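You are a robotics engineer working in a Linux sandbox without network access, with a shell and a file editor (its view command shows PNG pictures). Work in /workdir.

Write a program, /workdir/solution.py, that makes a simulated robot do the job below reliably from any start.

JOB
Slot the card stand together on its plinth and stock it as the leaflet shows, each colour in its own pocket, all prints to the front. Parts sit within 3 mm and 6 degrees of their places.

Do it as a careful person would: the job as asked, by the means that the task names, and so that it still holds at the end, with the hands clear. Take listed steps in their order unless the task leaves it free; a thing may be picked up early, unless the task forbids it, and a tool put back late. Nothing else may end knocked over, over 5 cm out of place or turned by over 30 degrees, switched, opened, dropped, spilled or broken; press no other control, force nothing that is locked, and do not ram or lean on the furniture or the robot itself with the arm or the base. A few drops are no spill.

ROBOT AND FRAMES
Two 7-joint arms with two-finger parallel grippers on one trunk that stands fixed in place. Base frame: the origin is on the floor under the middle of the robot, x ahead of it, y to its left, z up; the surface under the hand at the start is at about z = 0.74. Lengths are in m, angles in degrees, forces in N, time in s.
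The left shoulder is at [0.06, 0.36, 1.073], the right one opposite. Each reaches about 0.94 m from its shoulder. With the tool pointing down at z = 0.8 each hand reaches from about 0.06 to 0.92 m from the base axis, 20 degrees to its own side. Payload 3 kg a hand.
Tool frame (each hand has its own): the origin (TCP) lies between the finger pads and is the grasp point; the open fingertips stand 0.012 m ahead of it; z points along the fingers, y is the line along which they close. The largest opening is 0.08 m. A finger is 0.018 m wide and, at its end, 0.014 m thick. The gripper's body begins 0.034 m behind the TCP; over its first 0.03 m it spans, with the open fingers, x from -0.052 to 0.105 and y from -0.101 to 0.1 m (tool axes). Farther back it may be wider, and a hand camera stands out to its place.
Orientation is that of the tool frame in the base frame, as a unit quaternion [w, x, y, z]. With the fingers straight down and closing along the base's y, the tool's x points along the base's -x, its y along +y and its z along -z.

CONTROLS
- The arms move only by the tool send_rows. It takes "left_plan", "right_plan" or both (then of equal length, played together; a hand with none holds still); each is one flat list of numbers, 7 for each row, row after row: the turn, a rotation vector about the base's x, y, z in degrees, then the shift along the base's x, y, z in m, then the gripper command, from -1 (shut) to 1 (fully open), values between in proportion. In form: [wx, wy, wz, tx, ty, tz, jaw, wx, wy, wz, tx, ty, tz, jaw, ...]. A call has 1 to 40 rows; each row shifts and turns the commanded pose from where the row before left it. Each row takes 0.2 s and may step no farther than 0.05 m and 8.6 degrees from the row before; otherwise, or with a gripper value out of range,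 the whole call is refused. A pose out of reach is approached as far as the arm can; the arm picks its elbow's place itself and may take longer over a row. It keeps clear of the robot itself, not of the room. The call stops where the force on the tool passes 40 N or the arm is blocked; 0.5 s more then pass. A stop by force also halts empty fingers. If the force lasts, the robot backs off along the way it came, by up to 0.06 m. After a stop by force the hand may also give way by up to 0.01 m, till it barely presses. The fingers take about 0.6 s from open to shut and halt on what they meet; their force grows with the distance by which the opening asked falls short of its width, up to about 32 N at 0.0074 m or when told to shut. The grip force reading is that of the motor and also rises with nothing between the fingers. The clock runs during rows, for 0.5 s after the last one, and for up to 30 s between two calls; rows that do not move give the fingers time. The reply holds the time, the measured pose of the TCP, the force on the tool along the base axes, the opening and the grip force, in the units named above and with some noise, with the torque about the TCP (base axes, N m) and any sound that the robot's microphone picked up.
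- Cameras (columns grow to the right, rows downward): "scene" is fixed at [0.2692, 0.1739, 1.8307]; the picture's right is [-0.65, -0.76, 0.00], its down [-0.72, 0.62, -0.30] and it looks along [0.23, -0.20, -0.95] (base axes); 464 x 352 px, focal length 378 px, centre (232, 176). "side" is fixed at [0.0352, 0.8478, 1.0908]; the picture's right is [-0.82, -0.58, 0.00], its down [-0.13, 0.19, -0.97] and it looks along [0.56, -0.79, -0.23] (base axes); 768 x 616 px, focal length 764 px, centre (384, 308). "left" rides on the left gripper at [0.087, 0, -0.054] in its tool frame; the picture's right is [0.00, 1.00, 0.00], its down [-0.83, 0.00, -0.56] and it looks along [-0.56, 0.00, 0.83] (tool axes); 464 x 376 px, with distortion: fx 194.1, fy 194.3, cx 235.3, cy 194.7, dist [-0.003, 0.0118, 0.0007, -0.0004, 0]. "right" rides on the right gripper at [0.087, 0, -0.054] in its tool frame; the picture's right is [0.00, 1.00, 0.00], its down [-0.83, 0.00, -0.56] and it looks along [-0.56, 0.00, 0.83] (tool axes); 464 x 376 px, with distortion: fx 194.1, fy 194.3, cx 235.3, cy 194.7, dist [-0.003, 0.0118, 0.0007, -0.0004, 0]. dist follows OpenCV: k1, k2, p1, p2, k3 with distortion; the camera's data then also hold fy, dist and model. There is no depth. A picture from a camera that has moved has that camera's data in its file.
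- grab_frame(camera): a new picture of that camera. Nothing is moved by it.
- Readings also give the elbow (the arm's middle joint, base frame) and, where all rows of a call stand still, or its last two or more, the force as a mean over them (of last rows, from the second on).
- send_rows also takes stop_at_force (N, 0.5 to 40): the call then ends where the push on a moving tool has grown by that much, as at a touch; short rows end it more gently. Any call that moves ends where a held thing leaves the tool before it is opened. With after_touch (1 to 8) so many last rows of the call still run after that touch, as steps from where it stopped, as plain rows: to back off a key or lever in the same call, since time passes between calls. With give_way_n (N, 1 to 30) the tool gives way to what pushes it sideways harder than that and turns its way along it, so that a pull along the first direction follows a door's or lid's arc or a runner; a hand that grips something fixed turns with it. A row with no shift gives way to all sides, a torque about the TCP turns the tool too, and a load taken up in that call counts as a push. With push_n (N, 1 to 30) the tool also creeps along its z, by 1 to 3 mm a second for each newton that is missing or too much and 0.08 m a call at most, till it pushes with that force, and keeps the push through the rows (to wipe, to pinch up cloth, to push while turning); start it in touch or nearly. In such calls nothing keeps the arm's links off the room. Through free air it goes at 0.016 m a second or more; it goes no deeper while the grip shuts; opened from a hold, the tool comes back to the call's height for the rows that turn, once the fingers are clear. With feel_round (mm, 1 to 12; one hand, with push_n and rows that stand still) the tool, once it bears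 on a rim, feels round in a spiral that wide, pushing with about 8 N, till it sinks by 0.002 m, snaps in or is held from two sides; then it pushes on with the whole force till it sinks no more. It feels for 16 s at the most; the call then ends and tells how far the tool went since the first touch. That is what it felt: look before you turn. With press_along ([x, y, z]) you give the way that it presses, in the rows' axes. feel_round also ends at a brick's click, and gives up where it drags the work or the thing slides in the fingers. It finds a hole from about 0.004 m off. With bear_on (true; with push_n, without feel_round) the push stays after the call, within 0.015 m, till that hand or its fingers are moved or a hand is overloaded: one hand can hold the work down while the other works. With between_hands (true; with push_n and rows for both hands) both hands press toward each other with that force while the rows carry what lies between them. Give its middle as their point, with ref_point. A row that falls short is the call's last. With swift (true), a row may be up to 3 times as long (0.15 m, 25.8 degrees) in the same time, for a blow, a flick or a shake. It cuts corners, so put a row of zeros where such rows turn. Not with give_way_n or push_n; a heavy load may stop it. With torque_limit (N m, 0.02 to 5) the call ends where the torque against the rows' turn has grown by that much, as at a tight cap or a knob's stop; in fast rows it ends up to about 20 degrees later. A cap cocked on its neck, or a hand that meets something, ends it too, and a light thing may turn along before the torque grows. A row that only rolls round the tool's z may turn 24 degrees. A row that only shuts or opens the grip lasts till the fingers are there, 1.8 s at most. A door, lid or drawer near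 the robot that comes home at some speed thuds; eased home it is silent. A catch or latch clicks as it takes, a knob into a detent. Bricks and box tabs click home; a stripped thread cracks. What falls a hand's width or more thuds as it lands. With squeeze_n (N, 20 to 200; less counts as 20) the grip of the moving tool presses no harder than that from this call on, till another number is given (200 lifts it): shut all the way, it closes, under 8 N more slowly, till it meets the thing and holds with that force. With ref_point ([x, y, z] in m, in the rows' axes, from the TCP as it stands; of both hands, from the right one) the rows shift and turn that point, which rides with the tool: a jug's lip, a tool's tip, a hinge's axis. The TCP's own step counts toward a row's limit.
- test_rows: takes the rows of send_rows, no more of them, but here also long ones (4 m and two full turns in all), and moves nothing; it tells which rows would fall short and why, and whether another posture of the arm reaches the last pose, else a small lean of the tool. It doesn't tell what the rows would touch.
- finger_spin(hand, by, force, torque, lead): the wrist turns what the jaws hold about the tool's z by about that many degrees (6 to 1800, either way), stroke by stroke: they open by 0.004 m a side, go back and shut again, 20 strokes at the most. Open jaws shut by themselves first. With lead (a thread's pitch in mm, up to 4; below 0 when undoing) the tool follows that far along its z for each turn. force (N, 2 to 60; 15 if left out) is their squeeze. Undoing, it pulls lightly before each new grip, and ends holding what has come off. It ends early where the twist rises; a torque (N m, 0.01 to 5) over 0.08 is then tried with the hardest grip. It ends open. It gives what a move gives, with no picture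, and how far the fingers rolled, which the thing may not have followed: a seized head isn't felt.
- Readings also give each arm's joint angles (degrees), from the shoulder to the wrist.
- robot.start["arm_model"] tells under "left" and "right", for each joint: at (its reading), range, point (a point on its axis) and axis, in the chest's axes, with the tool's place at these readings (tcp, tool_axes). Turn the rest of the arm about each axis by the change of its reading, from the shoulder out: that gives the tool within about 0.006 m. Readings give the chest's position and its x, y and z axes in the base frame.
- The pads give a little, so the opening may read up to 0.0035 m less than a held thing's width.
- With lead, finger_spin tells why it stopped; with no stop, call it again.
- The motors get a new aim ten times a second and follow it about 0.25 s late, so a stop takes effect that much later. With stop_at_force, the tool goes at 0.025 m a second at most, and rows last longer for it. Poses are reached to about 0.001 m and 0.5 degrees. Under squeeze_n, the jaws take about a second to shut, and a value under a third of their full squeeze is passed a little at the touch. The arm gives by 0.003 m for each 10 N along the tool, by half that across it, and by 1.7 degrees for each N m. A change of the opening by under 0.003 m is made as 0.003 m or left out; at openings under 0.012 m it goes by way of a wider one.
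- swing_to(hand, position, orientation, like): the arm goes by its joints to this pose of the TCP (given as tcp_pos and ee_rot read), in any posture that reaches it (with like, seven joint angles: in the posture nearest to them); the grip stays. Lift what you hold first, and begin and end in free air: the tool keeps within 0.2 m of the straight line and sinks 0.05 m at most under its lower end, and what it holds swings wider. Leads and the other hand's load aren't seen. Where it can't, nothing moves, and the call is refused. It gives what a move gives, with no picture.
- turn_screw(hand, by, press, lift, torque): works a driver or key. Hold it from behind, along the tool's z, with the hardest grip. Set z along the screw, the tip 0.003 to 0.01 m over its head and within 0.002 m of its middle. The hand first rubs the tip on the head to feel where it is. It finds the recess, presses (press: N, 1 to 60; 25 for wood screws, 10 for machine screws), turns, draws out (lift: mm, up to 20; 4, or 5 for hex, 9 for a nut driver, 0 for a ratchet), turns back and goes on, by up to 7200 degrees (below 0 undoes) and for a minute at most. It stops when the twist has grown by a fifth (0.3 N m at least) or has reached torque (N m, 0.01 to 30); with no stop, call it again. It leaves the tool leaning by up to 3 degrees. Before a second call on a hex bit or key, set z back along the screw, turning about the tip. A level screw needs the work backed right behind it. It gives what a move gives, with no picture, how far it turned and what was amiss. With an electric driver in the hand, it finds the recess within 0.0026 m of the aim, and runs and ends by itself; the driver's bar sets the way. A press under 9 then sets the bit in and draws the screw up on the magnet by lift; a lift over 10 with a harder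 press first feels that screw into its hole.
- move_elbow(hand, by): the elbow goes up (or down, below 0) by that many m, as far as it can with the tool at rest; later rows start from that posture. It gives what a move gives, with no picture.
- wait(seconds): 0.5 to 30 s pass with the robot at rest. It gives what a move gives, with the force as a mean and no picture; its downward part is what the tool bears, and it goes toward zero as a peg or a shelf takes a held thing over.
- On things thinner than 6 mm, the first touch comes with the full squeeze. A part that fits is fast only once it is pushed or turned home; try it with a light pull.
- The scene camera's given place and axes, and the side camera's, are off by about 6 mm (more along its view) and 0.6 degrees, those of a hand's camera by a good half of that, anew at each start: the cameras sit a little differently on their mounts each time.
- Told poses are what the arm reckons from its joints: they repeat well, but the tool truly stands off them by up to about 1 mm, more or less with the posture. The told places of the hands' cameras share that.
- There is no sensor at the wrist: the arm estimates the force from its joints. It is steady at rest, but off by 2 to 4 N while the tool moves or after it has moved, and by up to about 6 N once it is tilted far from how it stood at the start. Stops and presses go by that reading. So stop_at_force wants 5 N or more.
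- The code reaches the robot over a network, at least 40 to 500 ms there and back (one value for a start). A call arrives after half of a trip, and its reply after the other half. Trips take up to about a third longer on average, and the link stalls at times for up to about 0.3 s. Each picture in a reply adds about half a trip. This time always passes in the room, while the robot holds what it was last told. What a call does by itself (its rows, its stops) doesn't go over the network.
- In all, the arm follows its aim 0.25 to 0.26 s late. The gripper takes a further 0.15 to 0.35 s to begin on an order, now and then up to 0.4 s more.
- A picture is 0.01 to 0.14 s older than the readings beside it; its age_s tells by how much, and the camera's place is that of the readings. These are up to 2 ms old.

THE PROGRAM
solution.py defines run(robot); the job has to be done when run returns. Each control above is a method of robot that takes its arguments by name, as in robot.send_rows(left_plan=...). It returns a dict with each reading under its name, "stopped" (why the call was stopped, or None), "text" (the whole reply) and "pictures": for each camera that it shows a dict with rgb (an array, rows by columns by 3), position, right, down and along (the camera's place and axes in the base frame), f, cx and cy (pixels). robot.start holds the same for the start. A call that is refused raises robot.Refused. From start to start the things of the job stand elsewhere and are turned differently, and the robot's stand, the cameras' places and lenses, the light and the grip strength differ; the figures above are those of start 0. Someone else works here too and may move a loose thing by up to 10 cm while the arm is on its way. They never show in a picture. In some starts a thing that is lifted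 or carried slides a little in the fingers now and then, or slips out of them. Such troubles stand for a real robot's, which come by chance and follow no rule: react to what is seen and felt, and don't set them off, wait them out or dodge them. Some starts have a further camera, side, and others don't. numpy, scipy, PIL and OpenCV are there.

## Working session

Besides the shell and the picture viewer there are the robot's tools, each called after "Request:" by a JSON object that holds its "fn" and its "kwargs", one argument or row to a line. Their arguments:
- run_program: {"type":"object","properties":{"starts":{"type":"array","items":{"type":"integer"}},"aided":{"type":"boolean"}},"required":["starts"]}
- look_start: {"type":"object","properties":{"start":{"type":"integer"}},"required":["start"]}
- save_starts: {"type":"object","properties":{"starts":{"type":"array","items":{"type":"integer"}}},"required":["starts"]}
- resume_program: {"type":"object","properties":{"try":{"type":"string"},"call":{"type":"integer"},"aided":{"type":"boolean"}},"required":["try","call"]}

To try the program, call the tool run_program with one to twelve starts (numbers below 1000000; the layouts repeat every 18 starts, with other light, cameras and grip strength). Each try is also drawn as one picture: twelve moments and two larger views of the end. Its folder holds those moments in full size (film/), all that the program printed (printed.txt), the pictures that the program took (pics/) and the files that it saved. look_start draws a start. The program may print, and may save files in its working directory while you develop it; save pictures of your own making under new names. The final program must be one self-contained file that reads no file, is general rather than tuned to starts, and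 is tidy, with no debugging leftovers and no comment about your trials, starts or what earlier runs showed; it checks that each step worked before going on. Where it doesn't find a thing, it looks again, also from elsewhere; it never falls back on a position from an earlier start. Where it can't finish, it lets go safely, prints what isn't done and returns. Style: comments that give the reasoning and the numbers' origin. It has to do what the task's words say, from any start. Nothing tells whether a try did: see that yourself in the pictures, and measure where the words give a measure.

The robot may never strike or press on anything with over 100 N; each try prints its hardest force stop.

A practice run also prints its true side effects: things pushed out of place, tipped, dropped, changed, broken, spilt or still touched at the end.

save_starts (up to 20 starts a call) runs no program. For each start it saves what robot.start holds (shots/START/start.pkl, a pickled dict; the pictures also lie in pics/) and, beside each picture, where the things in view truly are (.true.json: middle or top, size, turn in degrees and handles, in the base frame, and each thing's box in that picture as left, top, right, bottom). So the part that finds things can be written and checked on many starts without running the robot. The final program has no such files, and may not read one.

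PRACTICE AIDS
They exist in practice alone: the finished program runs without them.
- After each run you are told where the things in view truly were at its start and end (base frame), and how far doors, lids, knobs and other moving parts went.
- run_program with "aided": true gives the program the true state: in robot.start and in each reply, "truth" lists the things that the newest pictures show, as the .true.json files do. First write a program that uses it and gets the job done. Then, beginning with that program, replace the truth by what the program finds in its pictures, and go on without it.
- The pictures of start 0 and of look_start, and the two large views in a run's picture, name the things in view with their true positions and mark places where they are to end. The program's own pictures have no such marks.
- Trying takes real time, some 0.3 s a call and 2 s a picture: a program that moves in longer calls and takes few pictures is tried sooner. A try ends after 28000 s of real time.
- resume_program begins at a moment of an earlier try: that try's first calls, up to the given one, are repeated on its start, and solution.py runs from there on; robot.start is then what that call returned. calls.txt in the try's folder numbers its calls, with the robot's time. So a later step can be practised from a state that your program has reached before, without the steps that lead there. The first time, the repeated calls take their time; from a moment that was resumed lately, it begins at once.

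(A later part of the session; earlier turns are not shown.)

```bash
cd /workdir && sed -n 1,430p src/j_job.py
```

```text
# ---------------------------------------------------------------- handling the parts

STAND_OFF = 55  # mm before a grasp; no part reaches more than 30 mm past the TCP toward the palm
TOUCH = 9       # N; the force reading strays by 4 N, one way or the other as the arm turns back
DRAG = 7        # N; just more than the force reading can be off
DRAG_STAGE = 0.024  # two such stages still leave a thing within the task's 5 cm of its place
HOME = 7.5      # mm; a part that hangs on an edge is at least 10 mm too high
# Where a part meets an edge it is tapped down at these offsets (mm, across and along its slot).
# A slot leaves 0.4 mm on either side, and the pictures are good to 1 mm, at worst to 3 mm.
RIM_TAPS = ((0.8, 0), (-0.8, 0), (0, 0), (1.6, 0), (-1.6, 0), (0, 1), (0, -1), (0.8, 1), (-0.8, -1),
            (0.8, -1), (-0.8, 1), (2.4, 0), (-2.4, 0))
NOTCH_TAPS = tuple((0, side * along) for along in (0.9, 1.8, 2.7, 3.6, 0.4, 1.3, 2.2) for side in (1, -1))


class Hands(Watch):
    """Picks parts up, sets them down and fits them into the stand."""

    def __init__(self, robot):
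        super().__init__(robot)
        self.snags = []  # parts, and the ways that they would not be dragged
        self.trail = []  # parts, where they have been dragged from, and which way

    def approach(self, arm, before, tool):
        try:
            self.travel(arm, before, tool)
        except (NoWay, Bump):
            self.setbacks.append((arm, tool))
            raise

    def pick(self, thing, move, views):
        arm, grasp = move.arm, move.grasp
        self.approach(arm, back(thing.T @ grasp.T, STAND_OFF), thing.T @ grasp.T)
        self.setbacks.append((arm, thing.T @ grasp.T))  # until the grasp has worked
        view = self.shoot(arm)
        play = self.play_of(thing, 1.5)
        if (self.still_there(thing, [view], play, refit=False) is False
                or not self.still_there(thing, views + [view], play)):
            raise Trouble(f"the {thing.name} has been moved")
        tool = thing.T @ grasp.T
        arm.jaws(move.opening)
        arm.line(back(tool, 40))
        deeper = self.reach_in(thing, move, tool)
        self.grip(thing, move)
        self.setbacks.pop()
        thing.local = shift(z=-deeper) @ inv(grasp.T)
        arm.line(raised(arm.aim, 40), step=10)
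        self.check_hold(thing)

    @staticmethod
    def reach_in(thing, move, tool):
        """The last stretch to a grasp. A pinch goes as deep as the ground allows, up to 4 mm more;
        returns how much that was."""
        arm, pinch = move.arm, move.grasp.pinch
        touched = arm.line(back(tool, -4 * pinch), step=5 - 2 * pinch, stop_at_force=TOUCH - 2 * pinch)
        deeper = pinch * (inv(tool) @ arm.tool)[2, 3] / MM
        if touched and (not pinch or deeper < -3):
            raise Trouble(f"the fingers met something at the {thing.name}")
        if pinch:  # the fingertips are to skim the ground, not drag it
            arm.line(back(arm.aim, max((inv(tool) @ arm.aim)[2, 3] / MM - deeper, 0.5)))
        return deeper

    @staticmethod
    def grip(thing, move):
        """Packs are cartons and get the softest grip; the rest is solid and needs a firm one."""
        arm = move.arm
        arm.grasp, arm.lifted = move.grasp, -arm.tool[2, :3]
        arm.jaws(0, squeeze_n=20 if thing.shape is PACK else 200)
        if not arm.holds:
            raise Trouble(f"the fingers missed the {thing.name}")
        thing.attach(arm)

    @staticmethod
    def check_hold(thing):
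        if not thing.parent.holds:
            raise Trouble(f"the {thing.name} has slipped out")

    def recover(self):
        """After a trouble: notes what has left the hands, and takes them up and clear."""
        for arm in self.arms:
            load = self.load(arm)
            # The robot may report a slip only now, as a stop of the first move.
            with contextlib.suppress(Trouble):
                if load and not arm.holds:
                    self.lose(load)
                    arm.jaws(min(arm.grasp.width + 10, 80))
                    arm.line(raised(arm.aim, 50), step=15)
                elif (load or arm.opening) and self.room_to_things(arm, arm.joints, self.obstacles())[0] > 12:
                    continue
                elif load:
                    lifts = [raised(arm.aim, mm) for mm in range(10, 140, 10)]
                    room = self.room_to_things(arm, arm.model.solve(lifts, arm.joints)[0], self.obstacles())
                    arm.line(lifts[np.argmax(room > 12)], step=8)
                else:
                    arm.jaws(max(arm.opening, min(arm.gap + 10, 80)))
                    arm.line(back(arm.aim, STAND_OFF), step=10)

    @staticmethod
    def grip_play(thing, height=0.03):
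        """The pads fix a part across the fingers; between them it can shift and turn. Its height
        keeps to the guess, since one rim of a 5 mm edge is easily taken for the other.
        A pinch fixes nothing so well."""
        if thing.parent.grasp.pinch:
            return spread(2, 2.5)
        across, upward = abs(thing.local[1, :3]) > 0.7, abs(thing.T[2, :3]) > 0.7
        # Of the sign little more than its foot shows, which hardly tells a shift from a tilt.
        mm, degrees, height = (1.5, 1.2, 0.8) if thing.shape is SIGN else (2.5, 3, height)
        return spread(np.select([across, upward], [0.4, height], mm), np.where(across, degrees, 0.25))

    def find_in_hand(self, thing, views):
        """A part can turn between the pads, and slide by more than a fit spans: as far as the
        fingers reach over it, the way its weight pulls now or did when it was lifted."""
        arm, slides = thing.parent, [turn("y", 7), turn("y", -7)]
        for down in np.unique(np.round([-arm.tool[2, :3], arm.lifted], 1), axis=0):
            slides += [shift(*down * [mm, 0, mm]) for mm in (5.5, 11, 16.5, 21, 25, 29, -5.5)]
        # The sign's dark slot would pass for its foot; feel_foot sees to that part.
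        rivals = [slide @ thing.local for slide in slides if thing.shape is not SIGN] + lengthwise(thing)
        if arm.grasp.pinch and thing.shape is not SIGN:
            # Its weight may swing a pinched part far down; caught by a notch, it also twists.
            twists = range(-18, 19, 6) if arm.grasp.spare else [0]
            way = -np.sign(put(inv(arm.grasp.T), thing.shape.middle)[0])
            rivals += [shift(z=10) @ turn("y", way * droop) @ turn("z", twist) @ shift(z=-10) @ inv(arm.grasp.T)
                       for droop in range(0, 61, 6) for twist in twists]
        self.best_guess(thing, views, self.grip_play(thing), rivals, self.grip_play(thing, 1))

    def study_board(self, board):
        """Fits a held board to pictures of its face, which the other hand takes."""
        holder = board.parent
        views = [self.shoot(holder)] + self.look_round(
            self.other(holder), outline(board), 0.22, 2, lambda d: min(abs(d @ board.T[:3, 1]), 0.6), [holder.joints])
        self.find_in_hand(board, views)
        if not self.still_there(board, views, self.grip_play(board, 2)):
            raise Trouble(f"the {board.name} is not as it should be")
        return views

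    def feel_foot(self, sign, goal):
        """A touch on the plinth, just before the sign's slot, tells how far it has slid down."""
        arm = sign.parent
        spot = self.scene.plinth.T @ shift(4, -5, SLOT_DEPTH) @ goal @ inv(sign.local)
        arm.line(raised(spot, 20))
        self.lower(arm, spot)
        slid = (arm.tool[2, 3] - spot[2, 3]) / MM + 0.5  # the pads stay pressed by 0.5 mm
        if slid > 2:
            sign.local = inv(arm.tool) @ raised(sign.T, -slid)
        arm.line(raised(arm.aim, 8))

    def measure(self, thing, arms):
        """Fits the stand and a part at it to a picture from each hand, the one that holds first."""
        plinth, views = self.scene.plinth, [self.shoot(arm) for arm in arms]
        held = thing.parent in self.arms
        seated = [part for part in self.scene.family(plinth) if part is not plinth and part is not thing]
        before = {part: part.local for part in seated + [plinth]}
        free = {plinth: STAND_PLAY, thing: self.grip_play(thing) if held else seat_play(thing),
                **{view.stand: spread(1, 0.15) for view in views[1:]},
                **{part: spread(0.3, 0.2) for part in seated}}
        sight = fit(views, [plinth, thing] + seated, free, self.scene.known())
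        if sight[thing][0] < 0.85:
            (self.find_in_hand if held else self.find_in_seat)(thing, views)
            sight = fit(views, [plinth, thing] + seated, free, self.scene.known(), (2, 1.5, 1.5))
        for part in seated:
            part.local = before[part]
        if share_of([sight[part] for part in before]) < 0.55:
            plinth.local = before[plinth]
            raise StandMoved("the stand is not as it was")
        if sight[thing][0] < 0.5:
            raise Trouble(f"the {thing.name} is not as it should be")
        return views

    def heights(self, thing, goal):
        """How far (mm) above its seat a part clears all of the stand, and the rim of its slot."""
        plinth, lifts = self.scene.plinth, np.arange(0, 130)
        stand = solids_of(self.scene.family(plinth))
        over = stand.clearance(thing.shape.boxes, [plinth.T @ shift(0, 0, lift) @ goal for lift in lifts])
        aside = stand.clearance(thing.shape.boxes, [plinth.T @ shift(2, -4.5, lift) @ goal for lift in lifts])
        return lifts[np.argmax(over > 6 * MM)], lifts[np.argmax(aside > 0)]

    def post_watcher(self, thing, tools):
        """The holding hand sees the part edge-on; the other one looks across its fingers.
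        Returns the arms whose cameras see the part."""
        arm, across = thing.parent, tools[0][:3, 1]
        marks = outline(thing, tools[0] @ thing.local)
        far_out = abs((marks - marks.mean(0)) @ np.cross(across, [0, 0, 1]))
        try:
            self.look_at(self.other(arm), marks[far_out >= np.median(far_out)], 0.18,
                         lambda d: 2 * min(abs(d @ across), 0.65), arm.model.solve(tools, arm.joints)[0])
        except NoWay:
            return [arm]
        return [arm, self.other(arm)]

    @staticmethod
    def lower(arm, tool):
        """Down till the part bears on something, which should be at this pose of the tool.
        The arm gives by 3 mm before the force tells. Says whether it did."""
        if arm.line(raised(tool, -7), step=2, stop_at_force=TOUCH):
            return True
        arm.line(tool)
        return False

    def tap_in(self, thing, taps, depth):
        """Taps a part that has met an edge down at one offset after another, till it sinks."""
        arm = thing.parent
        stuck, (along, across) = arm.aim, self.scene.plinth.T[:3, :2].T
        if thing.shape is CHEEK:
            along, across = across, along
        for a, b in taps:
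            spot = pose((a * across + b * along) * MM) @ stuck
            arm.line(raised(arm.aim, 4), raised(spot, 4), raised(spot, 2))
            self.lower(arm, raised(spot, -depth))
            if arm.tool[2, 3] < stuck[2, 3] - 4 * MM:
                break

    def insert(self, thing, move, from_rack):
        arm, plinth = move.arm, self.scene.plinth
        goal = inv(plinth.T) @ move.goal
        clear, rim = self.heights(thing, goal)
        foot = np.array([thing.shape.low, thing.shape.low * [-1, -1, 1]])  # two opposite corners
        nudge, home = np.zeros(3), HOME

        def tool(up, rearward=0.0):
            return plinth.T @ shift(0, rearward, up) @ goal @ pose(nudge) @ inv(thing.local)

        def errors():
            return put(inv(plinth.T @ goal) @ thing.T, foot) - foot

        def height():
            return errors()[:, 2].max() / MM

        self.approach(arm, tool(max(clear + 15, 100)), tool(0))
        self.check_hold(thing)
        if self.still_there(plinth, [self.shoot(arm)], BASE_PLAY, refit=False) is False:
            raise StandMoved("the stand has been moved")
        if thing.shape in BOARDS and not from_rack:  # there is then less telling how it was grasped
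            with contextlib.suppress(NoWay):
                self.study_board(thing)
        arm.line(tool(clear + 15))
        arms = self.post_watcher(thing, [tool(rim), tool(0), tool(clear + 15), back(tool(0), STAND_OFF)])
        self.measure(thing, arms)
        if thing.shape is SIGN:
            self.feel_foot(thing, goal)
        else:
            # Risers and boards behind a part rise higher than those before it, so it keeps shy of them.
            arm.line(tool(clear + 10, -1.5))
            if arm.line(tool(rim + 8, -1.5), step=4, stop_at_force=TOUCH):
                arm.line(raised(arm.aim, 6))
        for _ in range(4):
            self.measure(thing, arms)
            arm.line(tool(height()), tool(height() - 1.5))
            if not self.lower(arm, tool(0)) or height() > 2.5:
                self.measure(thing, arms)
            tilt = np.diff(errors()[:, 2])[0]
            if thing.shape is PACK:
                # A pack has 3.5 mm of room on either side, and turns in its soft grip on what it meets.
                nudge[0] -= np.clip(tilt, -2.5 * MM, 2.5 * MM)
            elif abs(tilt) < 4 * MM:
                # A board first enters the cheeks' notches, and then its own have to meet the cheeks.
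                stages = [(RIM_TAPS, home, np.inf)]
                if thing in self.scene.boards:
                    stages = [(RIM_TAPS, BOARD_NOTCH + 7, np.inf), (NOTCH_TAPS, home, BOARD_NOTCH + 7)]
                for taps, low, high in stages:
                    if low < height() < high:
                        # Once it has hung, it must come clearly lower than that to count as home.
                        home = min(home, height() - 3)
                        self.tap_in(thing, taps, height())
            if height() < home:
                break
            arm.line(raised(arm.aim, max(rim + 8 - errors()[:, 2].min() / MM, 6)), step=5)
        else:
            raise Trouble(f"the {thing.name} does not go in")
        # Let go, it sinks straight down and stands level; a slot leaves it no play to speak of.
        settled = goal @ pose(errors().mean(0) * [1, 1, 0] * (thing not in self.scene.racked))
        self.let_go(thing, move, plinth)
        thing.local = settled
        views = self.measure(thing, arms)
        for _ in range(2):
            off = (thing.T - plinth.T @ goal)[:3, 3] * [1, 1, 0]
            if thing in self.scene.racked or np.linalg.norm(off) < 1.4 * MM:
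                break
            self.centre(thing, move, off)
            views = self.measure(thing, arms)
        return views

    def centre(self, thing, move, off):
        """Takes a part again just as it was let go, and moves it back by what it stands off its seat.
        Across the fingers the pads do about half of that by themselves."""
        arm, centred = move.arm, inv(thing.parent.T) @ pose(-off) @ thing.T
        self.reach_in(thing, move, back(arm.aim, -STAND_OFF))
        self.grip(thing, move)
        across = arm.aim[:3, 1]
        tool = pose(across * (off @ across) / 2 - off) @ arm.aim
        arm.line(raised(arm.aim, 5), raised(tool, 5))
        self.lower(arm, tool)
        self.let_go(thing, move, self.scene.plinth)
        thing.local = centred

    def drag(self, thing, move):
        arm, tool = move.arm, thing.T @ move.grasp.T
        self.approach(arm, raised(tool, STAND_OFF), tool)
        if self.still_there(thing, [self.shoot(arm)], self.play_of(thing, 1.5), refit=False) is False:
            raise Trouble(f"the {thing.name} has been moved")
        arm.jaws(0)
        arm.line(raised(tool, 12))
        if not arm.line(raised(tool, -9), step=1, stop_at_force=TOUCH - 2):
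            self.setbacks.append((arm, tool))
            raise Trouble(f"the fingers missed the {thing.name}")
        way = put(move.goal - thing.T, thing.shape.middle) * [1, 1, 0]
        # A part may catch on the rack or the plinth and take that along, so there it goes by stages.
        bases = solids_of([self.scene.rack, self.scene.plinth])
        staged = bases.clearance(thing.shape.boxes, thing.T)[0] < 16 * MM  # the rack's posts are 14 mm high
        stage = way * min(DRAG_STAGE / np.linalg.norm(way), 1) if staged else way
        self.trail.append((thing, thing.T[:3, 3], way / np.linalg.norm(way)))
        # The robot keeps up a light push, and so follows the part down off whatever it rests on.
        arm.line(arm.aim, arm.aim, pose(stage) @ arm.aim, step=2.5, push_n=DRAG)
        thing.local, arm.aim = pose(stage) @ thing.T if staged else move.goal, arm.tool
        arm.line(raised(arm.aim, STAND_OFF), step=15)
        if staged and self.review_bases(self.look_about(arm.tool[:3, 3], 0.3)) > 10:
            self.snags.append((thing, way / np.linalg.norm(way)))

    def set_down(self, thing, move):
        arm = move.arm

        def tool(up):
            return raised(move.goal, up) @ inv(thing.local)

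        self.approach(arm, tool(35), tool(0))
        self.check_hold(thing)
        # A flat part stands only if it is put down within 2 degrees of upright. A grasp keeps it
        # truer than pictures tell; after a pinch it takes two of them.
        if move.grasp.pinch:
            arms = self.post_watcher(thing, [tool(35), tool(0), back(tool(0), STAND_OFF)])
            self.find_in_hand(thing, [self.shoot(each) for each in arms])
        elif thing not in self.scene.racked:
            self.find_in_hand(thing, [self.shoot(arm)])
        arm.line(tool(30))
        if not self.lower(arm, tool(0)):
            self.lower(arm, tool(-8))
        self.let_go(thing, move, None)
        thing.local[2, 3] = move.goal[2, 3]  # however it hung in the fingers, it now stands on the ground

    def let_go(self, thing, move, base):
        self.check_hold(thing)
        move.arm.jaws(move.release)
        thing.attach(base)
        move.arm.line(back(move.arm.aim, STAND_OFF), step=15)


# ---------------------------------------------------------------- planning the moves

# In the plinth's frame: what the finished stand takes up, and where the hands work at it.
STAND_SPACE = boxes_mm([[-104, 104, -92, 92, 1, 200]])
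WORK_SPACE = boxes_mm([[-150, 150, -270, 110, -16, 200]])
LEAN = 9  # degrees; three times what a cheek needs to keep leaning one way


class Planner(Hands):
    """Works out which arm is to move which part, by which grasp, and where to."""

    def rate(self, arm, tools, widths, obstacles, plays):
        """For tool poses round a part: a cost (infinite if the hand cannot come, open and lift there)
        and the best opening, which exceeds the part's width by one of the `plays`."""
        costs, openings = np.full(len(tools), np.inf), np.zeros(len(tools))
        steep = steep_enough(tools)
        for width, play in itertools.product(np.unique(widths), plays):
            opening, some = min(width + play, 80), np.nonzero(steep & (widths == width))[0]
            room = np.full(len(some), 40.0)
            for gap, stage in ((opening, tools), (width, tools), (opening, back(tools, 18)),
                               (opening, back(tools, 45)), (opening, raised(tools, 30))):
                if len(some):
                    room = np.minimum(room, obstacles.clearance(hand_boxes(gap), stage[some], 0.012) / MM)
                    some, room = some[room > 1], room[room > 1]
            cost = 3 / room + 3 / (opening - width)
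            better = cost < costs[some]
            costs[some[better]], openings[some[better]] = cost[better], opening
        some = np.nonzero(costs < np.inf)[0]
        if len(some):
            postures, reach = arm.model.solve(tools[some])
            balls, radii = arm.model.balls(postures)
            free = (obstacles.to_points(balls).min(2) - radii).min(1) > 0.01
            # Rows go well only near the usual posture: on the arm's own side, the elbow up.
            across = -arm.model.side * tools[some, 1, 3]
            odd = 8 * np.maximum(across - 0.15, 0) + np.maximum(abs(postures[:, 2]) / DEG - 25, 0) / 15
            for stage in (back(tools[some], STAND_OFF), raised(tools[some], 100)):
                postures, there = arm.model.solve(stage, postures)
                reach = np.minimum(reach, there)
                if (across > 0.1).any():
                    free &= self.room_between(arm, postures, self.parked[self.other(arm)]) > 10
            effort = 6 / np.maximum(reach, 3) + 1.5 * (1 + tools[some, 2, 2]) + odd
            costs[some] += np.where(free & (reach > 3), effort, np.inf)
        return costs + self.dislike(arm, tools), openings

    def moves(self, arm, thing, start, goals, obstacles):
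        """The moves of a part from `start` to one of the goals in one grasp, the best first.
        Without a start, the arm has the part in its hand."""
        if start is None:
            grasps = [arm.grasp._replace(T=inv(thing.local), cost=0)] if thing.parent is arm else []
        else:
            # Upright, a flat part is pinched only in order to lay it down.
            toppled = min(start[2, 2], goals[0][2, 2]) < 0.95
            grasps = grasps_for(thing.shape) + pinches_for(thing.shape) * int(toppled)
        holds = np.array([g.T for g in grasps]).reshape(-1, 4, 4)
        widths = np.array([g.width + g.spare for g in grasps])
        goals = np.asarray(goals)
        suits = steep_enough(goals[:, None] @ holds).any(0)
        costs, openings = np.where(suits, [g.cost for g in grasps], np.inf), np.zeros(len(grasps))
        if start is not None:
            more, openings[suits] = self.rate(arm, start @ holds[suits], widths[suits], obstacles, (18, 10, 6))
            costs[suits] += more
        best = [i for i in np.argsort(costs)[:max(3000 // len(goals), 24)] if costs[i] < np.inf]
        if not best:
            return []
        pairs = np.array(list(itertools.product(best, range(len(goals)))))
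        more, releases = self.rate(arm, goals[pairs[:, 1]] @ holds[pairs[:, 0]], widths[pairs[:, 0]], obstacles, (10, 6))
        total = costs[pairs[:, 0]] + more
        return [Move(total[k], arm, grasps[pairs[k, 0]], goals[pairs[k, 1]], openings[pairs[k, 0]], releases[k])
                for k in np.argsort(total) if total[k] < np.inf]

    def options(self, thing, start, goals, obstacles):
        """For each goal that one grasp can reach, the best move of either arm; the best first."""
        best = {}
        for move in sorted((m for arm in self.arms for m in self.moves(arm, thing, start, goals, obstacles)),
                           key=lambda move: move.cost):
            best.setdefault(move.goal.tobytes(), move)
        return list(best.values())

    def spots(self, thing, margin, brief):
        """Places with much room round them, `margin` inside or outside the tray's edge. The nearer
        to the plinth the better, since both arms reach well there; but where the hands have to work
        a part may stay only for a `brief` stop."""
        scene = self.scene
        places = np.insert(grid(Scene.REGION, 0.015).reshape(-1, 2), 2, TABLE + 0.01, axis=1)
        places = places[scene.on_table(places) > 0.09]
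        room = np.minimum(solids_of(scene.known(thing, scene.tray)).to_points(places).min(1),
```

```bash
cd /workdir && sed -n 430,846p src/j_job.py
```

```text
        room = np.minimum(solids_of(scene.known(thing, scene.tray)).to_points(places).min(1),
                          Solids([(WORK_SPACE, scene.plinth.T)]).to_points(places).min(1) + 0.04 + brief)
        inside, far = scene.on_tray(places), np.linalg.norm(places - scene.plinth.T[:3, 3], axis=1)
        places[:, 2] = TABLE + TRAY.high[2] * (inside > 0)
        score = np.minimum(room, 0.13) + 0.3 * np.minimum(abs(inside), 0.07) + 0.25 * (1 - far)
        score[(abs(inside) < margin) | (room < 0.7 * margin + 0.02)] = 0
        chosen = []
        while len(chosen) < 7 and score.any():
            chosen.append(places[score.argmax()])
            score[np.linalg.norm(places - chosen[-1], axis=1) < 0.11] = 0
        return chosen

    def leaning(self, cheek):
        """A cheek topples from a tilt of 3 degrees, and the jolt of being let go can give it that.
        In these poses it stands on the rack, with its rear post leaning on the end of a board
        (under the rounded corner); a finger can then pass between the boards to its third step."""
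        poses = [board.T @ turn("z", end) @ shift(101 + (height - 6) * np.tan(LEAN * DEG), 0, 0.4)
                 @ turn("y", -LEAN) @ turn("z", way) @ shift(y=-59)
                 for board, height in zip(self.scene.boards, BOARD_HEIGHT) if board.parent is self.scene.rack
                 for end in (0, 180) for way in (0, 180)]
        return [T for T in poses if self.obstacles(cheek).clearance(cheek.shape.boxes, raised(T, 8))[0] > 0]

    def rest_poses(self, thing, turns, brief):
        """Poses for a part to be left in, level and clear of everything."""
        scene, obstacles, poses = self.scene, self.obstacles(thing, self.scene.tray), []
        for rest in resting(thing.shape, *turns):
            leaning = self.leaning(thing) if thing.shape is CHEEK and rest[2, 2] > 0.9 else []
            if leaning:
                poses += leaning
                continue
            margin = max(put(rest, thing.shape.corners)[:, :2].max(0).min() + 0.012, 0.03)
            spots = self.spots(thing, margin, brief)
            if brief and thing in scene.racked and rest[2, 2] < 0.1:  # there may still be room on the plinth
                spots += list(put(scene.plinth.T, np.array([[-25, 0, 0], [25, 0, 0]]) * MM))
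            for spot, yaw in itertools.product(spots, range(0, 360, 30)):
                T = pose(spot) @ turn("z", yaw + heading(scene.tray.T)) @ rest
                inside = scene.on_tray(put(T, thing.shape.corners))
                level = inside.min() > 0 if scene.on_tray(spot[None])[0] > 0 else inside.max() < -0.01
                if level and obstacles.clearance(thing.shape.hull, raised(T, 12))[0] > 10 * MM:
                    poses.append(T)
        return poses

    @staticmethod
    def toppled(thing):
        """The turns that put a part on a side on which it stays."""
        axes = {PACK: "xy", CHEEK: "y"}.get(thing.shape, "x")
        return [turn(axis, angle) for axis in axes for angle in (90, -90)]

    def route(self, thing, start, goals, obstacles, stops):
        """The cost of getting a part to a goal with so many stops to regrasp it, and the first move.
        At the last stop it stands upright; at the one before it may lie on any side."""
        if stops == 0:
            return next(((move.cost, move) for move in self.options(thing, start, goals, obstacles)), (np.inf, None))
        rests, routes = self.rest_poses(thing, [np.eye(4)] if stops == 1 else self.toppled(thing), True), []
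        for move in (self.options(thing, start, rests, obstacles) if rests else [])[:12 * stops]:
            routes.append((move.cost + self.route(thing, move.goal, goals, obstacles, stops - 1)[0], move))
            if sum(cost < np.inf for cost, _ in routes) == 3:
                break
        return min(routes, key=lambda route: route[0], default=(np.inf, None))

    def start_of(self, thing):
        return None if thing.parent in self.arms else thing.T

    def first_move(self, thing, goals, *without):
        """The first move of the shortest good route, or None."""
        obstacles, start = self.obstacles(thing, *without), self.start_of(thing)
        direct, move = self.route(thing, start, goals, obstacles, 0)
        if thing.shape is PACK and not thing.read and thing.T[2, 2] < 0.9:
            direct = np.inf  # stood up first, it can be read
        if move is None and thing.shape in BOARDS and thing.T[2, 2] < 0.95:
            return self.meeting(thing, goals, obstacles) or self.aside(thing, *without)
        # Beyond a cost of 5, a grasp is close to what the arm or the gaps allow. A flat part
        # topples easily, so it is put down only for more cause.
        for stops in (1, 2) if direct > 5 + 3 * (thing in self.scene.racked) else ():
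            cost, other = self.route(thing, start, goals, obstacles, stops)
            if min(cost, direct) < np.inf:
                return move if direct < cost - 1 else other
        return move

    def meeting(self, board, goals, obstacles):
        """A pinched board cannot be stood up, as the hand would have to lie level. This move holds it
        out in mid-air, tilted half way, for the other hand to take. None if there is no such move."""
        places = [pose([0.52, y, MID_AIR]) @ turn("z", yaw) @ turn("x", tilt) @ pose(-board.shape.middle)
                  for y in (-0.07, 0.07) for yaw in range(0, 360, 30) for tilt in (50, -50, 58, -58)]
        routes = []
        for move in self.options(board, self.start_of(board), places, obstacles):
            posture = move.arm.model.solve(move.goal @ move.grasp.T)[0][0]
            take = self.taking(self.other(move.arm), board, move.goal, posture, goals, obstacles, 15)
            routes += [(move.cost + take.cost, move)] if take else []
            if len(routes) == 4:
                break
        return min(routes, key=lambda route: route[0], default=(0, None))[1]

    def taking(self, arm, board, start, other_posture, goals, obstacles, room):
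        """The move by which an arm takes a board from the other one, `room` mm clear of that."""
        moves = [move for move in self.moves(arm, board, start, goals, obstacles) if not move.grasp.pinch]
        if not moves:
            return None
        tools = start @ np.array([move.grasp.T for move in moves])
        postures = arm.model.solve(tools)[0]
        rooms = np.min([self.room_between(arm, stage, other_posture, board)
                        for stage in (postures, arm.model.solve(back(tools, 90), postures)[0])], 0)
        return next((move for move, mm in zip(moves, rooms) if mm > room), None)

    def aside(self, thing, *without):
        """A move that gets a part out of the way, or None."""
        obstacles = self.obstacles(thing, *without)
        for turns in ([np.eye(4)], self.toppled(thing), [turn("y", 180)]):
            rests = [T for T in self.rest_poses(thing, turns, False) if apart(T, thing.T)[0] > 50 or thing.parent]
            for move in self.options(thing, self.start_of(thing), rests, obstacles) if rests else []:
                return move
        if thing.parent in self.arms:  # however it hangs, it can be let down on open ground
            rests = [raised(T, 8) for T in self.rest_poses(thing, [DOWN @ thing.local], False)]
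            for move in self.options(thing, None, rests, obstacles) if rests else []:
                return move
        return None

    def slides(self, thing):
        """Poses that a part can slide to, 20 to 160 mm along the table, without meeting anything.
        Once it is clear of all that could prop it up, it lies flat on the table."""
        obstacles, flat, found = Solids(self.standing(thing)), levelled(thing), []
        flat[2, 3] += TABLE - put(flat, thing.shape.corners)[:, 2].min()
        # A way is also barred if a drag along it has left the part where it was.
        barred = [way for part, way in self.snags if part is thing]
        barred += [way for part, place, way in self.trail
                   if part is thing and np.linalg.norm((place - thing.T[:3, 3])[:2]) < 8 * MM]
        long_side = heading(thing.T @ turn("z", 90 * (thing.shape is CHEEK)))
        for way in (turn("z", long_side + yaw)[:3, 0] for yaw in range(0, 360, 18)):
            if any(way @ other > 0.55 for other in barred):
                continue
            shifts = np.array([pose(way * mm * MM) for mm in range(0, 170, 10)])
            room = obstacles.clearance(thing.shape.boxes, raised(shifts @ thing.T, 3))
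            inside = self.scene.on_table(put(thing.T, thing.shape.middle) + shifts[:, :3, 3])
            free = (room > min(room[0], 0) - MM) & (inside >= min(inside[0], 0.05))
            shifts = shifts[:np.argmin(np.r_[free, False])][2::2]
            clear = obstacles.clearance(thing.shape.boxes, shifts @ flat) > 3 * MM
            found += [T @ (flat if drops else thing.T) for T, drops in zip(shifts, clear)]
        return found

    def ease(self, thing, poses, obstacles):
        """For each pose of a part, how many of about 50 grasps the arms could get at."""
        grasps = [g for g in grasps_for(thing.shape) + pinches_for(thing.shape) if -(thing.T @ g.T)[2, 2] > STEEP]
        grasps = grasps[::len(grasps) // 100 * 2 + 1]
        tools = np.array([T @ grasp.T for T in poses for grasp in grasps]).reshape(-1, 4, 4)
        widths = np.tile([grasp.width + grasp.spare for grasp in grasps], len(poses))
        costs = np.array([self.rate(arm, tools, widths, obstacles, (10,))[0] for arm in self.arms])
        return (costs < np.inf).reshape(2, len(poses), len(grasps)).sum((0, 2))

    def dragging(self, thing, anywhere=False):
        """A move that drags a lying part to where it is easier to grasp, or None.
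        Shut fingertips pressed on it, at its middle if may be, need far less room than any grasp."""
        points, normals = thing.shape.skin(12)
        top = points[normals @ thing.T[2, :3] > 0.75 * np.linalg.norm(normals, axis=1)]
        if thing.parent or thing.T[2, 2] > 0.7 or not len(top):
            return None
        obstacles, goals = self.obstacles(thing), np.array([thing.T] + self.slides(thing))
        ways = (goals - thing.T)[:, :3] @ np.r_[top.mean(0), 1]
        wanted = top.mean(0) + np.concatenate([share * np.eye(3) for share in (0, 0.25, -0.25, 0.42, -0.42)]) * np.ptp(top, axis=0)
        spots = top[np.linalg.norm(top - wanted[:, None], axis=2).argmin(1)]
        tools = np.array([pose(spot) @ turn("z", yaw) @ turn("y", lean) @ back(DOWN, 12 + abs(lean) / 6)
                          for spot in put(thing.T, np.unique(spots, axis=0))
                          for yaw in range(0, 360, 20) for lean in (0, 20, -20)])
        off_middle = 100 * np.linalg.norm(put(inv(thing.T), tools[:, :3] @ [0, 0, 12 * MM, 1]) - spots[0], axis=1)
        # Each 0.1 m of the way has to be worth another grasp.
        lengths = np.linalg.norm(ways, axis=1)
        gain = self.ease(thing, goals, obstacles) - 10 * lengths
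        gain -= gain[0]
        if anywhere:  # part of the way to a better place, or else far from where it has lain so far
            on_the_way = ways @ ways.T > 0.999 * np.outer(lengths, lengths)
            lain = [place for part, place, _ in self.trail if part is thing] + [thing.T[:3, 3]]
            fresh = np.linalg.norm(goals[:, None, :2, 3] - np.array(lain)[:, :2], axis=2).min(1)
            gain = ((on_the_way * gain).max(1) + 10 * fresh) * (fresh > 0.015)
        for k in np.argsort(-gain)[:min((gain > 0).sum(), 20)]:
            costs = np.array([sum(self.rate(arm, pose(share * ways[k]) @ tools, np.zeros(len(tools)),
                                            obstacles, (6,))[0] for share in (0, 0.33, 0.67, 1))
                              for arm in self.arms]) + off_middle
            if costs.min() < np.inf:
                arm, tool = np.unravel_index(costs.argmin(), costs.shape)
                return Move(0, self.arms[arm], Grasp(inv(thing.T) @ tools[tool], 0, 0), goals[k], 0, 0)
        return None

    def unblock(self, thing, plan, depth=2, last_resort=True):
        """The part to move first, and its move: `plan` for the thing itself if that gives one,
        else a drag, else a move of a neighbour without which the plan would work, else any drag."""
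        move = plan()
        if move is None or move.grasp.spare and move.cost > 9:  # a notch pinch that is cramped or has failed
            move = self.dragging(thing) or move
        if move:
            return thing, move
        for blockers in self.neighbours(thing) if depth and thing.parent not in self.arms else ():
            if plan(*blockers):
                for other in blockers:
                    with contextlib.suppress(NoWay):
                        return self.unblock(other, functools.partial(self.aside, other), depth - 1, False)
        move = last_resort and self.dragging(thing, anywhere=True)
        if not move:
            raise NoWay(f"there is no way to grasp the {thing.name}")
        return thing, move

    def neighbours(self, thing):
        """Groups of parts that may be in the way of a thing, the fewest and nearest first: loose ones,
        then those in the rack, then packs that are already in their pockets."""
        scene = self.scene
        places = [thing.T[:3, 3], scene.plinth.T[:3, 3]]
        racked = [part for part in scene.racked if part.parent is scene.rack]
        for parts in (self.loose_things(), racked, [pack for pack in scene.packs if pack.parent is scene.plinth]):
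            others = sorted((other for other in parts if other is not thing),
                            key=lambda other: np.linalg.norm(other.T[:3, 3] - places, axis=1).min())
            for count in (1, 2, 3, 5):
                yield from itertools.combinations(others[:max(count, 5 - count)], min(count, len(others)) or 1)

    def next_move(self, thing, seat):
        """The part to move next so as to seat this one, and its move."""
        held = next((load for load in map(self.load, self.arms) if load), None)
        stand = Solids([(STAND_SPACE, self.scene.plinth.T)])
        strays = [other for other in self.loose_things()
                  if other is not thing and stand.clearance(other.shape.boxes, other.T)[0] < 0]
        if held is thing or not (held or strays):
            return self.unblock(thing, functools.partial(self.first_move, thing, self.goals(thing, seat)))
        stray = held or max(strays, key=lambda other: other.T[2, 3])
        return self.unblock(stray, functools.partial(self.aside, stray))

    def goals(self, thing, seat):
        both_ways = thing in self.scene.boards + self.scene.shelves
        return [self.scene.plinth.T @ seat @ turn("z", yaw) for yaw in (0, 180)[:1 + both_ways]]


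# ---------------------------------------------------------------- the job

class Job(Planner):
    def __init__(self, robot):
        super().__init__(robot)
        self.done = []  # parts and their seats

    def is_seated(self, thing, seat):
        """Within the task's 3 mm and 6 degrees, less what the pictures may be off."""
        middle = pose(thing.shape.middle)
        return thing.parent is self.scene.plinth and any(
            mm < 2.8 and degrees < 4.5 for mm, degrees in
            (apart(goal @ middle, thing.T @ middle) for goal in self.goals(thing, seat)))

    def advance(self, thing, seat):
        """One move that brings a part nearer to its seat."""
        for lost in [part for part in self.scene.things if part.local is None]:
            self.search(lost)
        try:
            moved, move = self.next_move(thing, seat)
        except NoWay:
            if not any(map(self.load, self.arms)):  # things may not lie as they were last seen
                self.review(self.inspect(thing, self.arm_for(thing.T[:3, 3])), thing)
            moved, move = self.next_move(thing, seat)
        from_rack = False
        if moved.parent not in self.arms:
            views = self.inspect(moved, move.arm)
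            self.review(views, moved)
            if self.is_seated(thing, seat):
                return
            seen, (moved, move) = moved, self.next_move(thing, seat)
            views = views if moved is seen else self.inspect(moved, move.arm)
            if not move.grasp.width:
                return self.drag(moved, move)
            from_rack = moved.parent is self.scene.rack
            self.pick(moved, move, views)
        if moved is thing and any(apart(move.goal, goal)[0] < 10 for goal in self.goals(thing, seat)):
            views = self.insert(thing, move, from_rack)
            if thing.shape is PACK:
                self.read_label(thing, move.arm, views)
            # The hand hides most of the sign. A board that is home bears out over 0.9 of its edges.
            if thing.shape is SIGN or thing.shape in BOARDS and self.share(thing, views, spread(0.3, 0.2)) < 0.9:
                self.inspect(thing, move.arm)
            if thing in self.scene.racked and self.is_seated(thing, seat):
                # A slot leaves less play than the measurement has error.
                thing.local = min((seat, seat @ turn("z", 180)), key=lambda T: apart(T, thing.local)[1])
        elif put(move.goal, moved.shape.middle)[2] > MID_AIR - 0.01:
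            self.hand_over(moved, move, self.goals(thing, seat))
        else:
            self.set_down(moved, move)

    def hand_over(self, board, move, goals):
        giver, taker = move.arm, self.other(move.arm)
        self.approach(giver, *[move.goal @ inv(board.local)] * 2)
        self.check_hold(board)
        views = self.study_board(board)
        take = self.taking(taker, board, board.T, giver.joints, goals, self.obstacles(board), 5)
        if not (take and self.go_round(taker, back(board.T @ take.grasp.T, 90),
                                       taker.model.solve(board.T @ take.grasp.T)[0][0])):
            self.setbacks.append((giver, giver.tool))
            raise NoWay(f"the {taker.name} hand cannot get at the {board.name}")
        self.still_there(board, views + [self.shoot(taker)], spread(2, 2))
        taker.jaws(take.opening)
        self.check_hold(board)
        self.reach_in(board, take, board.T @ take.grasp.T)
        self.grip(board, take)
        board.local = inv(take.grasp.T)
        giver.jaws(giver.gap + 6)  # no wider, or the finger in the notch would push the board
        giver.line(back(giver.aim, 90), step=15)

    def put_away(self):
        for load in filter(None, map(self.load, self.arms)):
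            self.set_down(*self.unblock(load, functools.partial(self.aside, load)))

    def attempt(self, step, *arguments):
        """Tries a step up to three times; there is nothing more to be done if it keeps failing."""
        for _ in range(3):
            try:
                return step(*arguments)
            except Trouble:
                self.recover()

    def install(self, thing, seat):
        troubles, thing.seat = [], seat
        for _ in range(45):
            try:
                self.advance(thing, seat)
                if self.is_seated(thing, seat):
                    return
            except Trouble as trouble:
                troubles.append(str(trouble))
                repeats = troubles.count(str(trouble))
                self.recover()
                if len(troubles) >= 20 or repeats >= (12 if "missed" in str(trouble) else 6):
                    raise
                if isinstance(trouble, StandMoved):
                    self.attempt(self.search_base, self.scene.plinth)
                elif isinstance(trouble, Bump):
                    self.attempt(lambda: self.review(self.look_about(trouble.place, 0.3)))
                elif repeats % 2 == 0:  # the way the part is held may be to blame
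                    self.attempt(self.put_away)
        raise Trouble(f"the {thing.name} does not come to sit in its place")

    def steps(self):
        """Parts and their seats in the leaflet's order. Where it leaves a choice, among the shelves
        and between the packs of a row, the one that is easiest to get at comes first."""
        scene, places = self.scene, seats()
        yield from zip(scene.cheeks + scene.boards, places)
        shelves = list(scene.shelves)
        for seat in places[8:5:-1]:
            shelf, _ = self.easiest([(shelf, seat) for shelf in shelves])
            shelves.remove(shelf)
            yield shelf, seat
        yield scene.sign, places[9]
        for row in (0, 2, 4):
            pair = list(zip(self.stock[row:row + 2], places[10 + row:]))
            first = self.easiest(pair)
            yield from sorted(pair, key=lambda step: step[0] is not first[0])

    def easiest(self, steps):
        def cost(step):
            thing = step[0]
            return self.route(thing, thing.T, self.goals(*step), self.obstacles(thing), 0)[0]

        return min(steps, key=cost)

    def check_stand(self):
        """A last look at the whole stand from the front, and a closer one at what seems amiss."""
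        plinth, views = self.scene.plinth, []
        front = -plinth.T[:3, 1]
        marks = np.concatenate([outline(thing) for thing in self.stock + [self.scene.sign]])
        for arm in self.arms:
            views += self.look_round(arm, marks, 0.24, 1, lambda d: 2 * min(d @ front, 0.6))
        parts = [thing for thing, _ in self.done]
        free = {plinth: STAND_PLAY, **{thing: spread(0.3, 0.2) for thing in parts},
                **{view.stand: spread(1, 0.15) for view in views}}
        before = [thing.local for thing in parts]
        sight = fit(views, [plinth] + parts, free, self.scene.known())
        for thing, local in zip(parts, before):
            thing.local = local
        for thing in self.scene.shelves + self.stock:
            if sight[thing][1] > 25:
                self.find_in_seat(thing, views)
        for pack in self.stock:
            self.scene.read_print(pack, views)
        for thing, seat in self.done:
            if sight[thing][0] < 0.4 and sight[thing][1] > 40 or not self.is_seated(thing, seat):
                self.inspect(thing, self.arm_for(thing.T[:3, 3]))

    def unseated(self):
        return [(thing, seat) for thing, seat in self.done if not self.is_seated(thing, seat)]

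    def build(self):
        for yaw in (0, 35, -35):
            try:
                self.survey(yaw)
                break
            except Trouble:
                self.recover()
                if yaw < 0:
                    raise
        for step in self.steps():
            self.install(*step)
            self.done.append(step)
        self.check_stand()
        for _ in range(12):  # to get at one part, others may have to come out again
            if not self.unseated():
                return
            self.install(*self.unseated()[0])
        raise Trouble("parts keep coming out of their places")

    def left_over(self):
        scene = self.scene
        seated = [thing for thing, seat in self.done if self.is_seated(thing, seat)]
        return [thing.name for thing in scene.racked + scene.shelves + scene.packs if thing not in seated]

    def stand_clear(self):
        """Puts down what a hand still holds, and takes both hands away."""
        self.attempt(self.put_away)
        for arm in self.arms:
            self.attempt(self.park, arm)


def run(robot):
    job = Job(robot)
    try:
        job.build()
    except Trouble as trouble:
        print(f"Stopped, since {trouble}. Not done: {', '.join(job.left_over()) or 'the last check'}.")
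    job.stand_clear()
```

```bash
cd /workdir && ls runs | tail -12; ls runs/059_start141 | head -40; grep -n "" runs/059_start141/log.txt | sed -n '1,3p'; grep -n -E "^ ?60[0-9] |^ ?61[0-2] |^ ?59[0-9] " runs/059_start141/log.txt | cut -c1-260 | head -40
```

```text
058_start135
058_start136
058_start137
058_start138
059_start132
059_start137
059_start138
059_start139
059_start140
059_start141
059_start142
059_start143
calls.txt
film
film.png
log.txt
pics
printed.txt
s0056_adv_cheek1.pkl
s0056_survey.pkl
s0060_i_cheek1.pkl
s0067_rec.pkl
s0069_adv_cheek1.pkl
s0076_about.pkl
s0080_i_cheek1.pkl
s0097_m_cheek1.pkl
s0101_m_cheek1.pkl
s0107_adv_cheek2.pkl
s0107_m_cheek1.pkl
s0110_i_cheek2.pkl
s0127_m_cheek2.pkl
s0131_m_cheek2.pkl
s0137_adv_board1.pkl
s0137_m_cheek2.pkl
s0140_i_board1.pkl
s0160_m_board1.pkl
s0164_m_board1.pkl
s0170_adv_board2.pkl
s0170_m_board1.pkl
s0175_i_board2.pkl
s0195_m_board2.pkl
s0199_m_board2.pkl
s0205_adv_board3.pkl
s0205_m_board2.pkl
s0210_i_board3.pkl
s0230_m_board3.pkl
s0234_m_board3.pkl
s0240_adv_board4.pkl
s0240_m_board3.pkl
s0243_i_board4.pkl
s0253_rec.pkl
s0255_adv_board4.pkl
1:[0] PLAN {'board 4': ['drop']}
2:[1]    swing l 0  t 2.1 [ 498.2  586.8 1086.4] F [-0.2, 0.3, -0.1] gap 79.9 
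3:[2]    swing l 0  t 3.9 [ 227.9  721.9 1100.3] F [1.5, -1.8, 0.7] gap 79.9 
```

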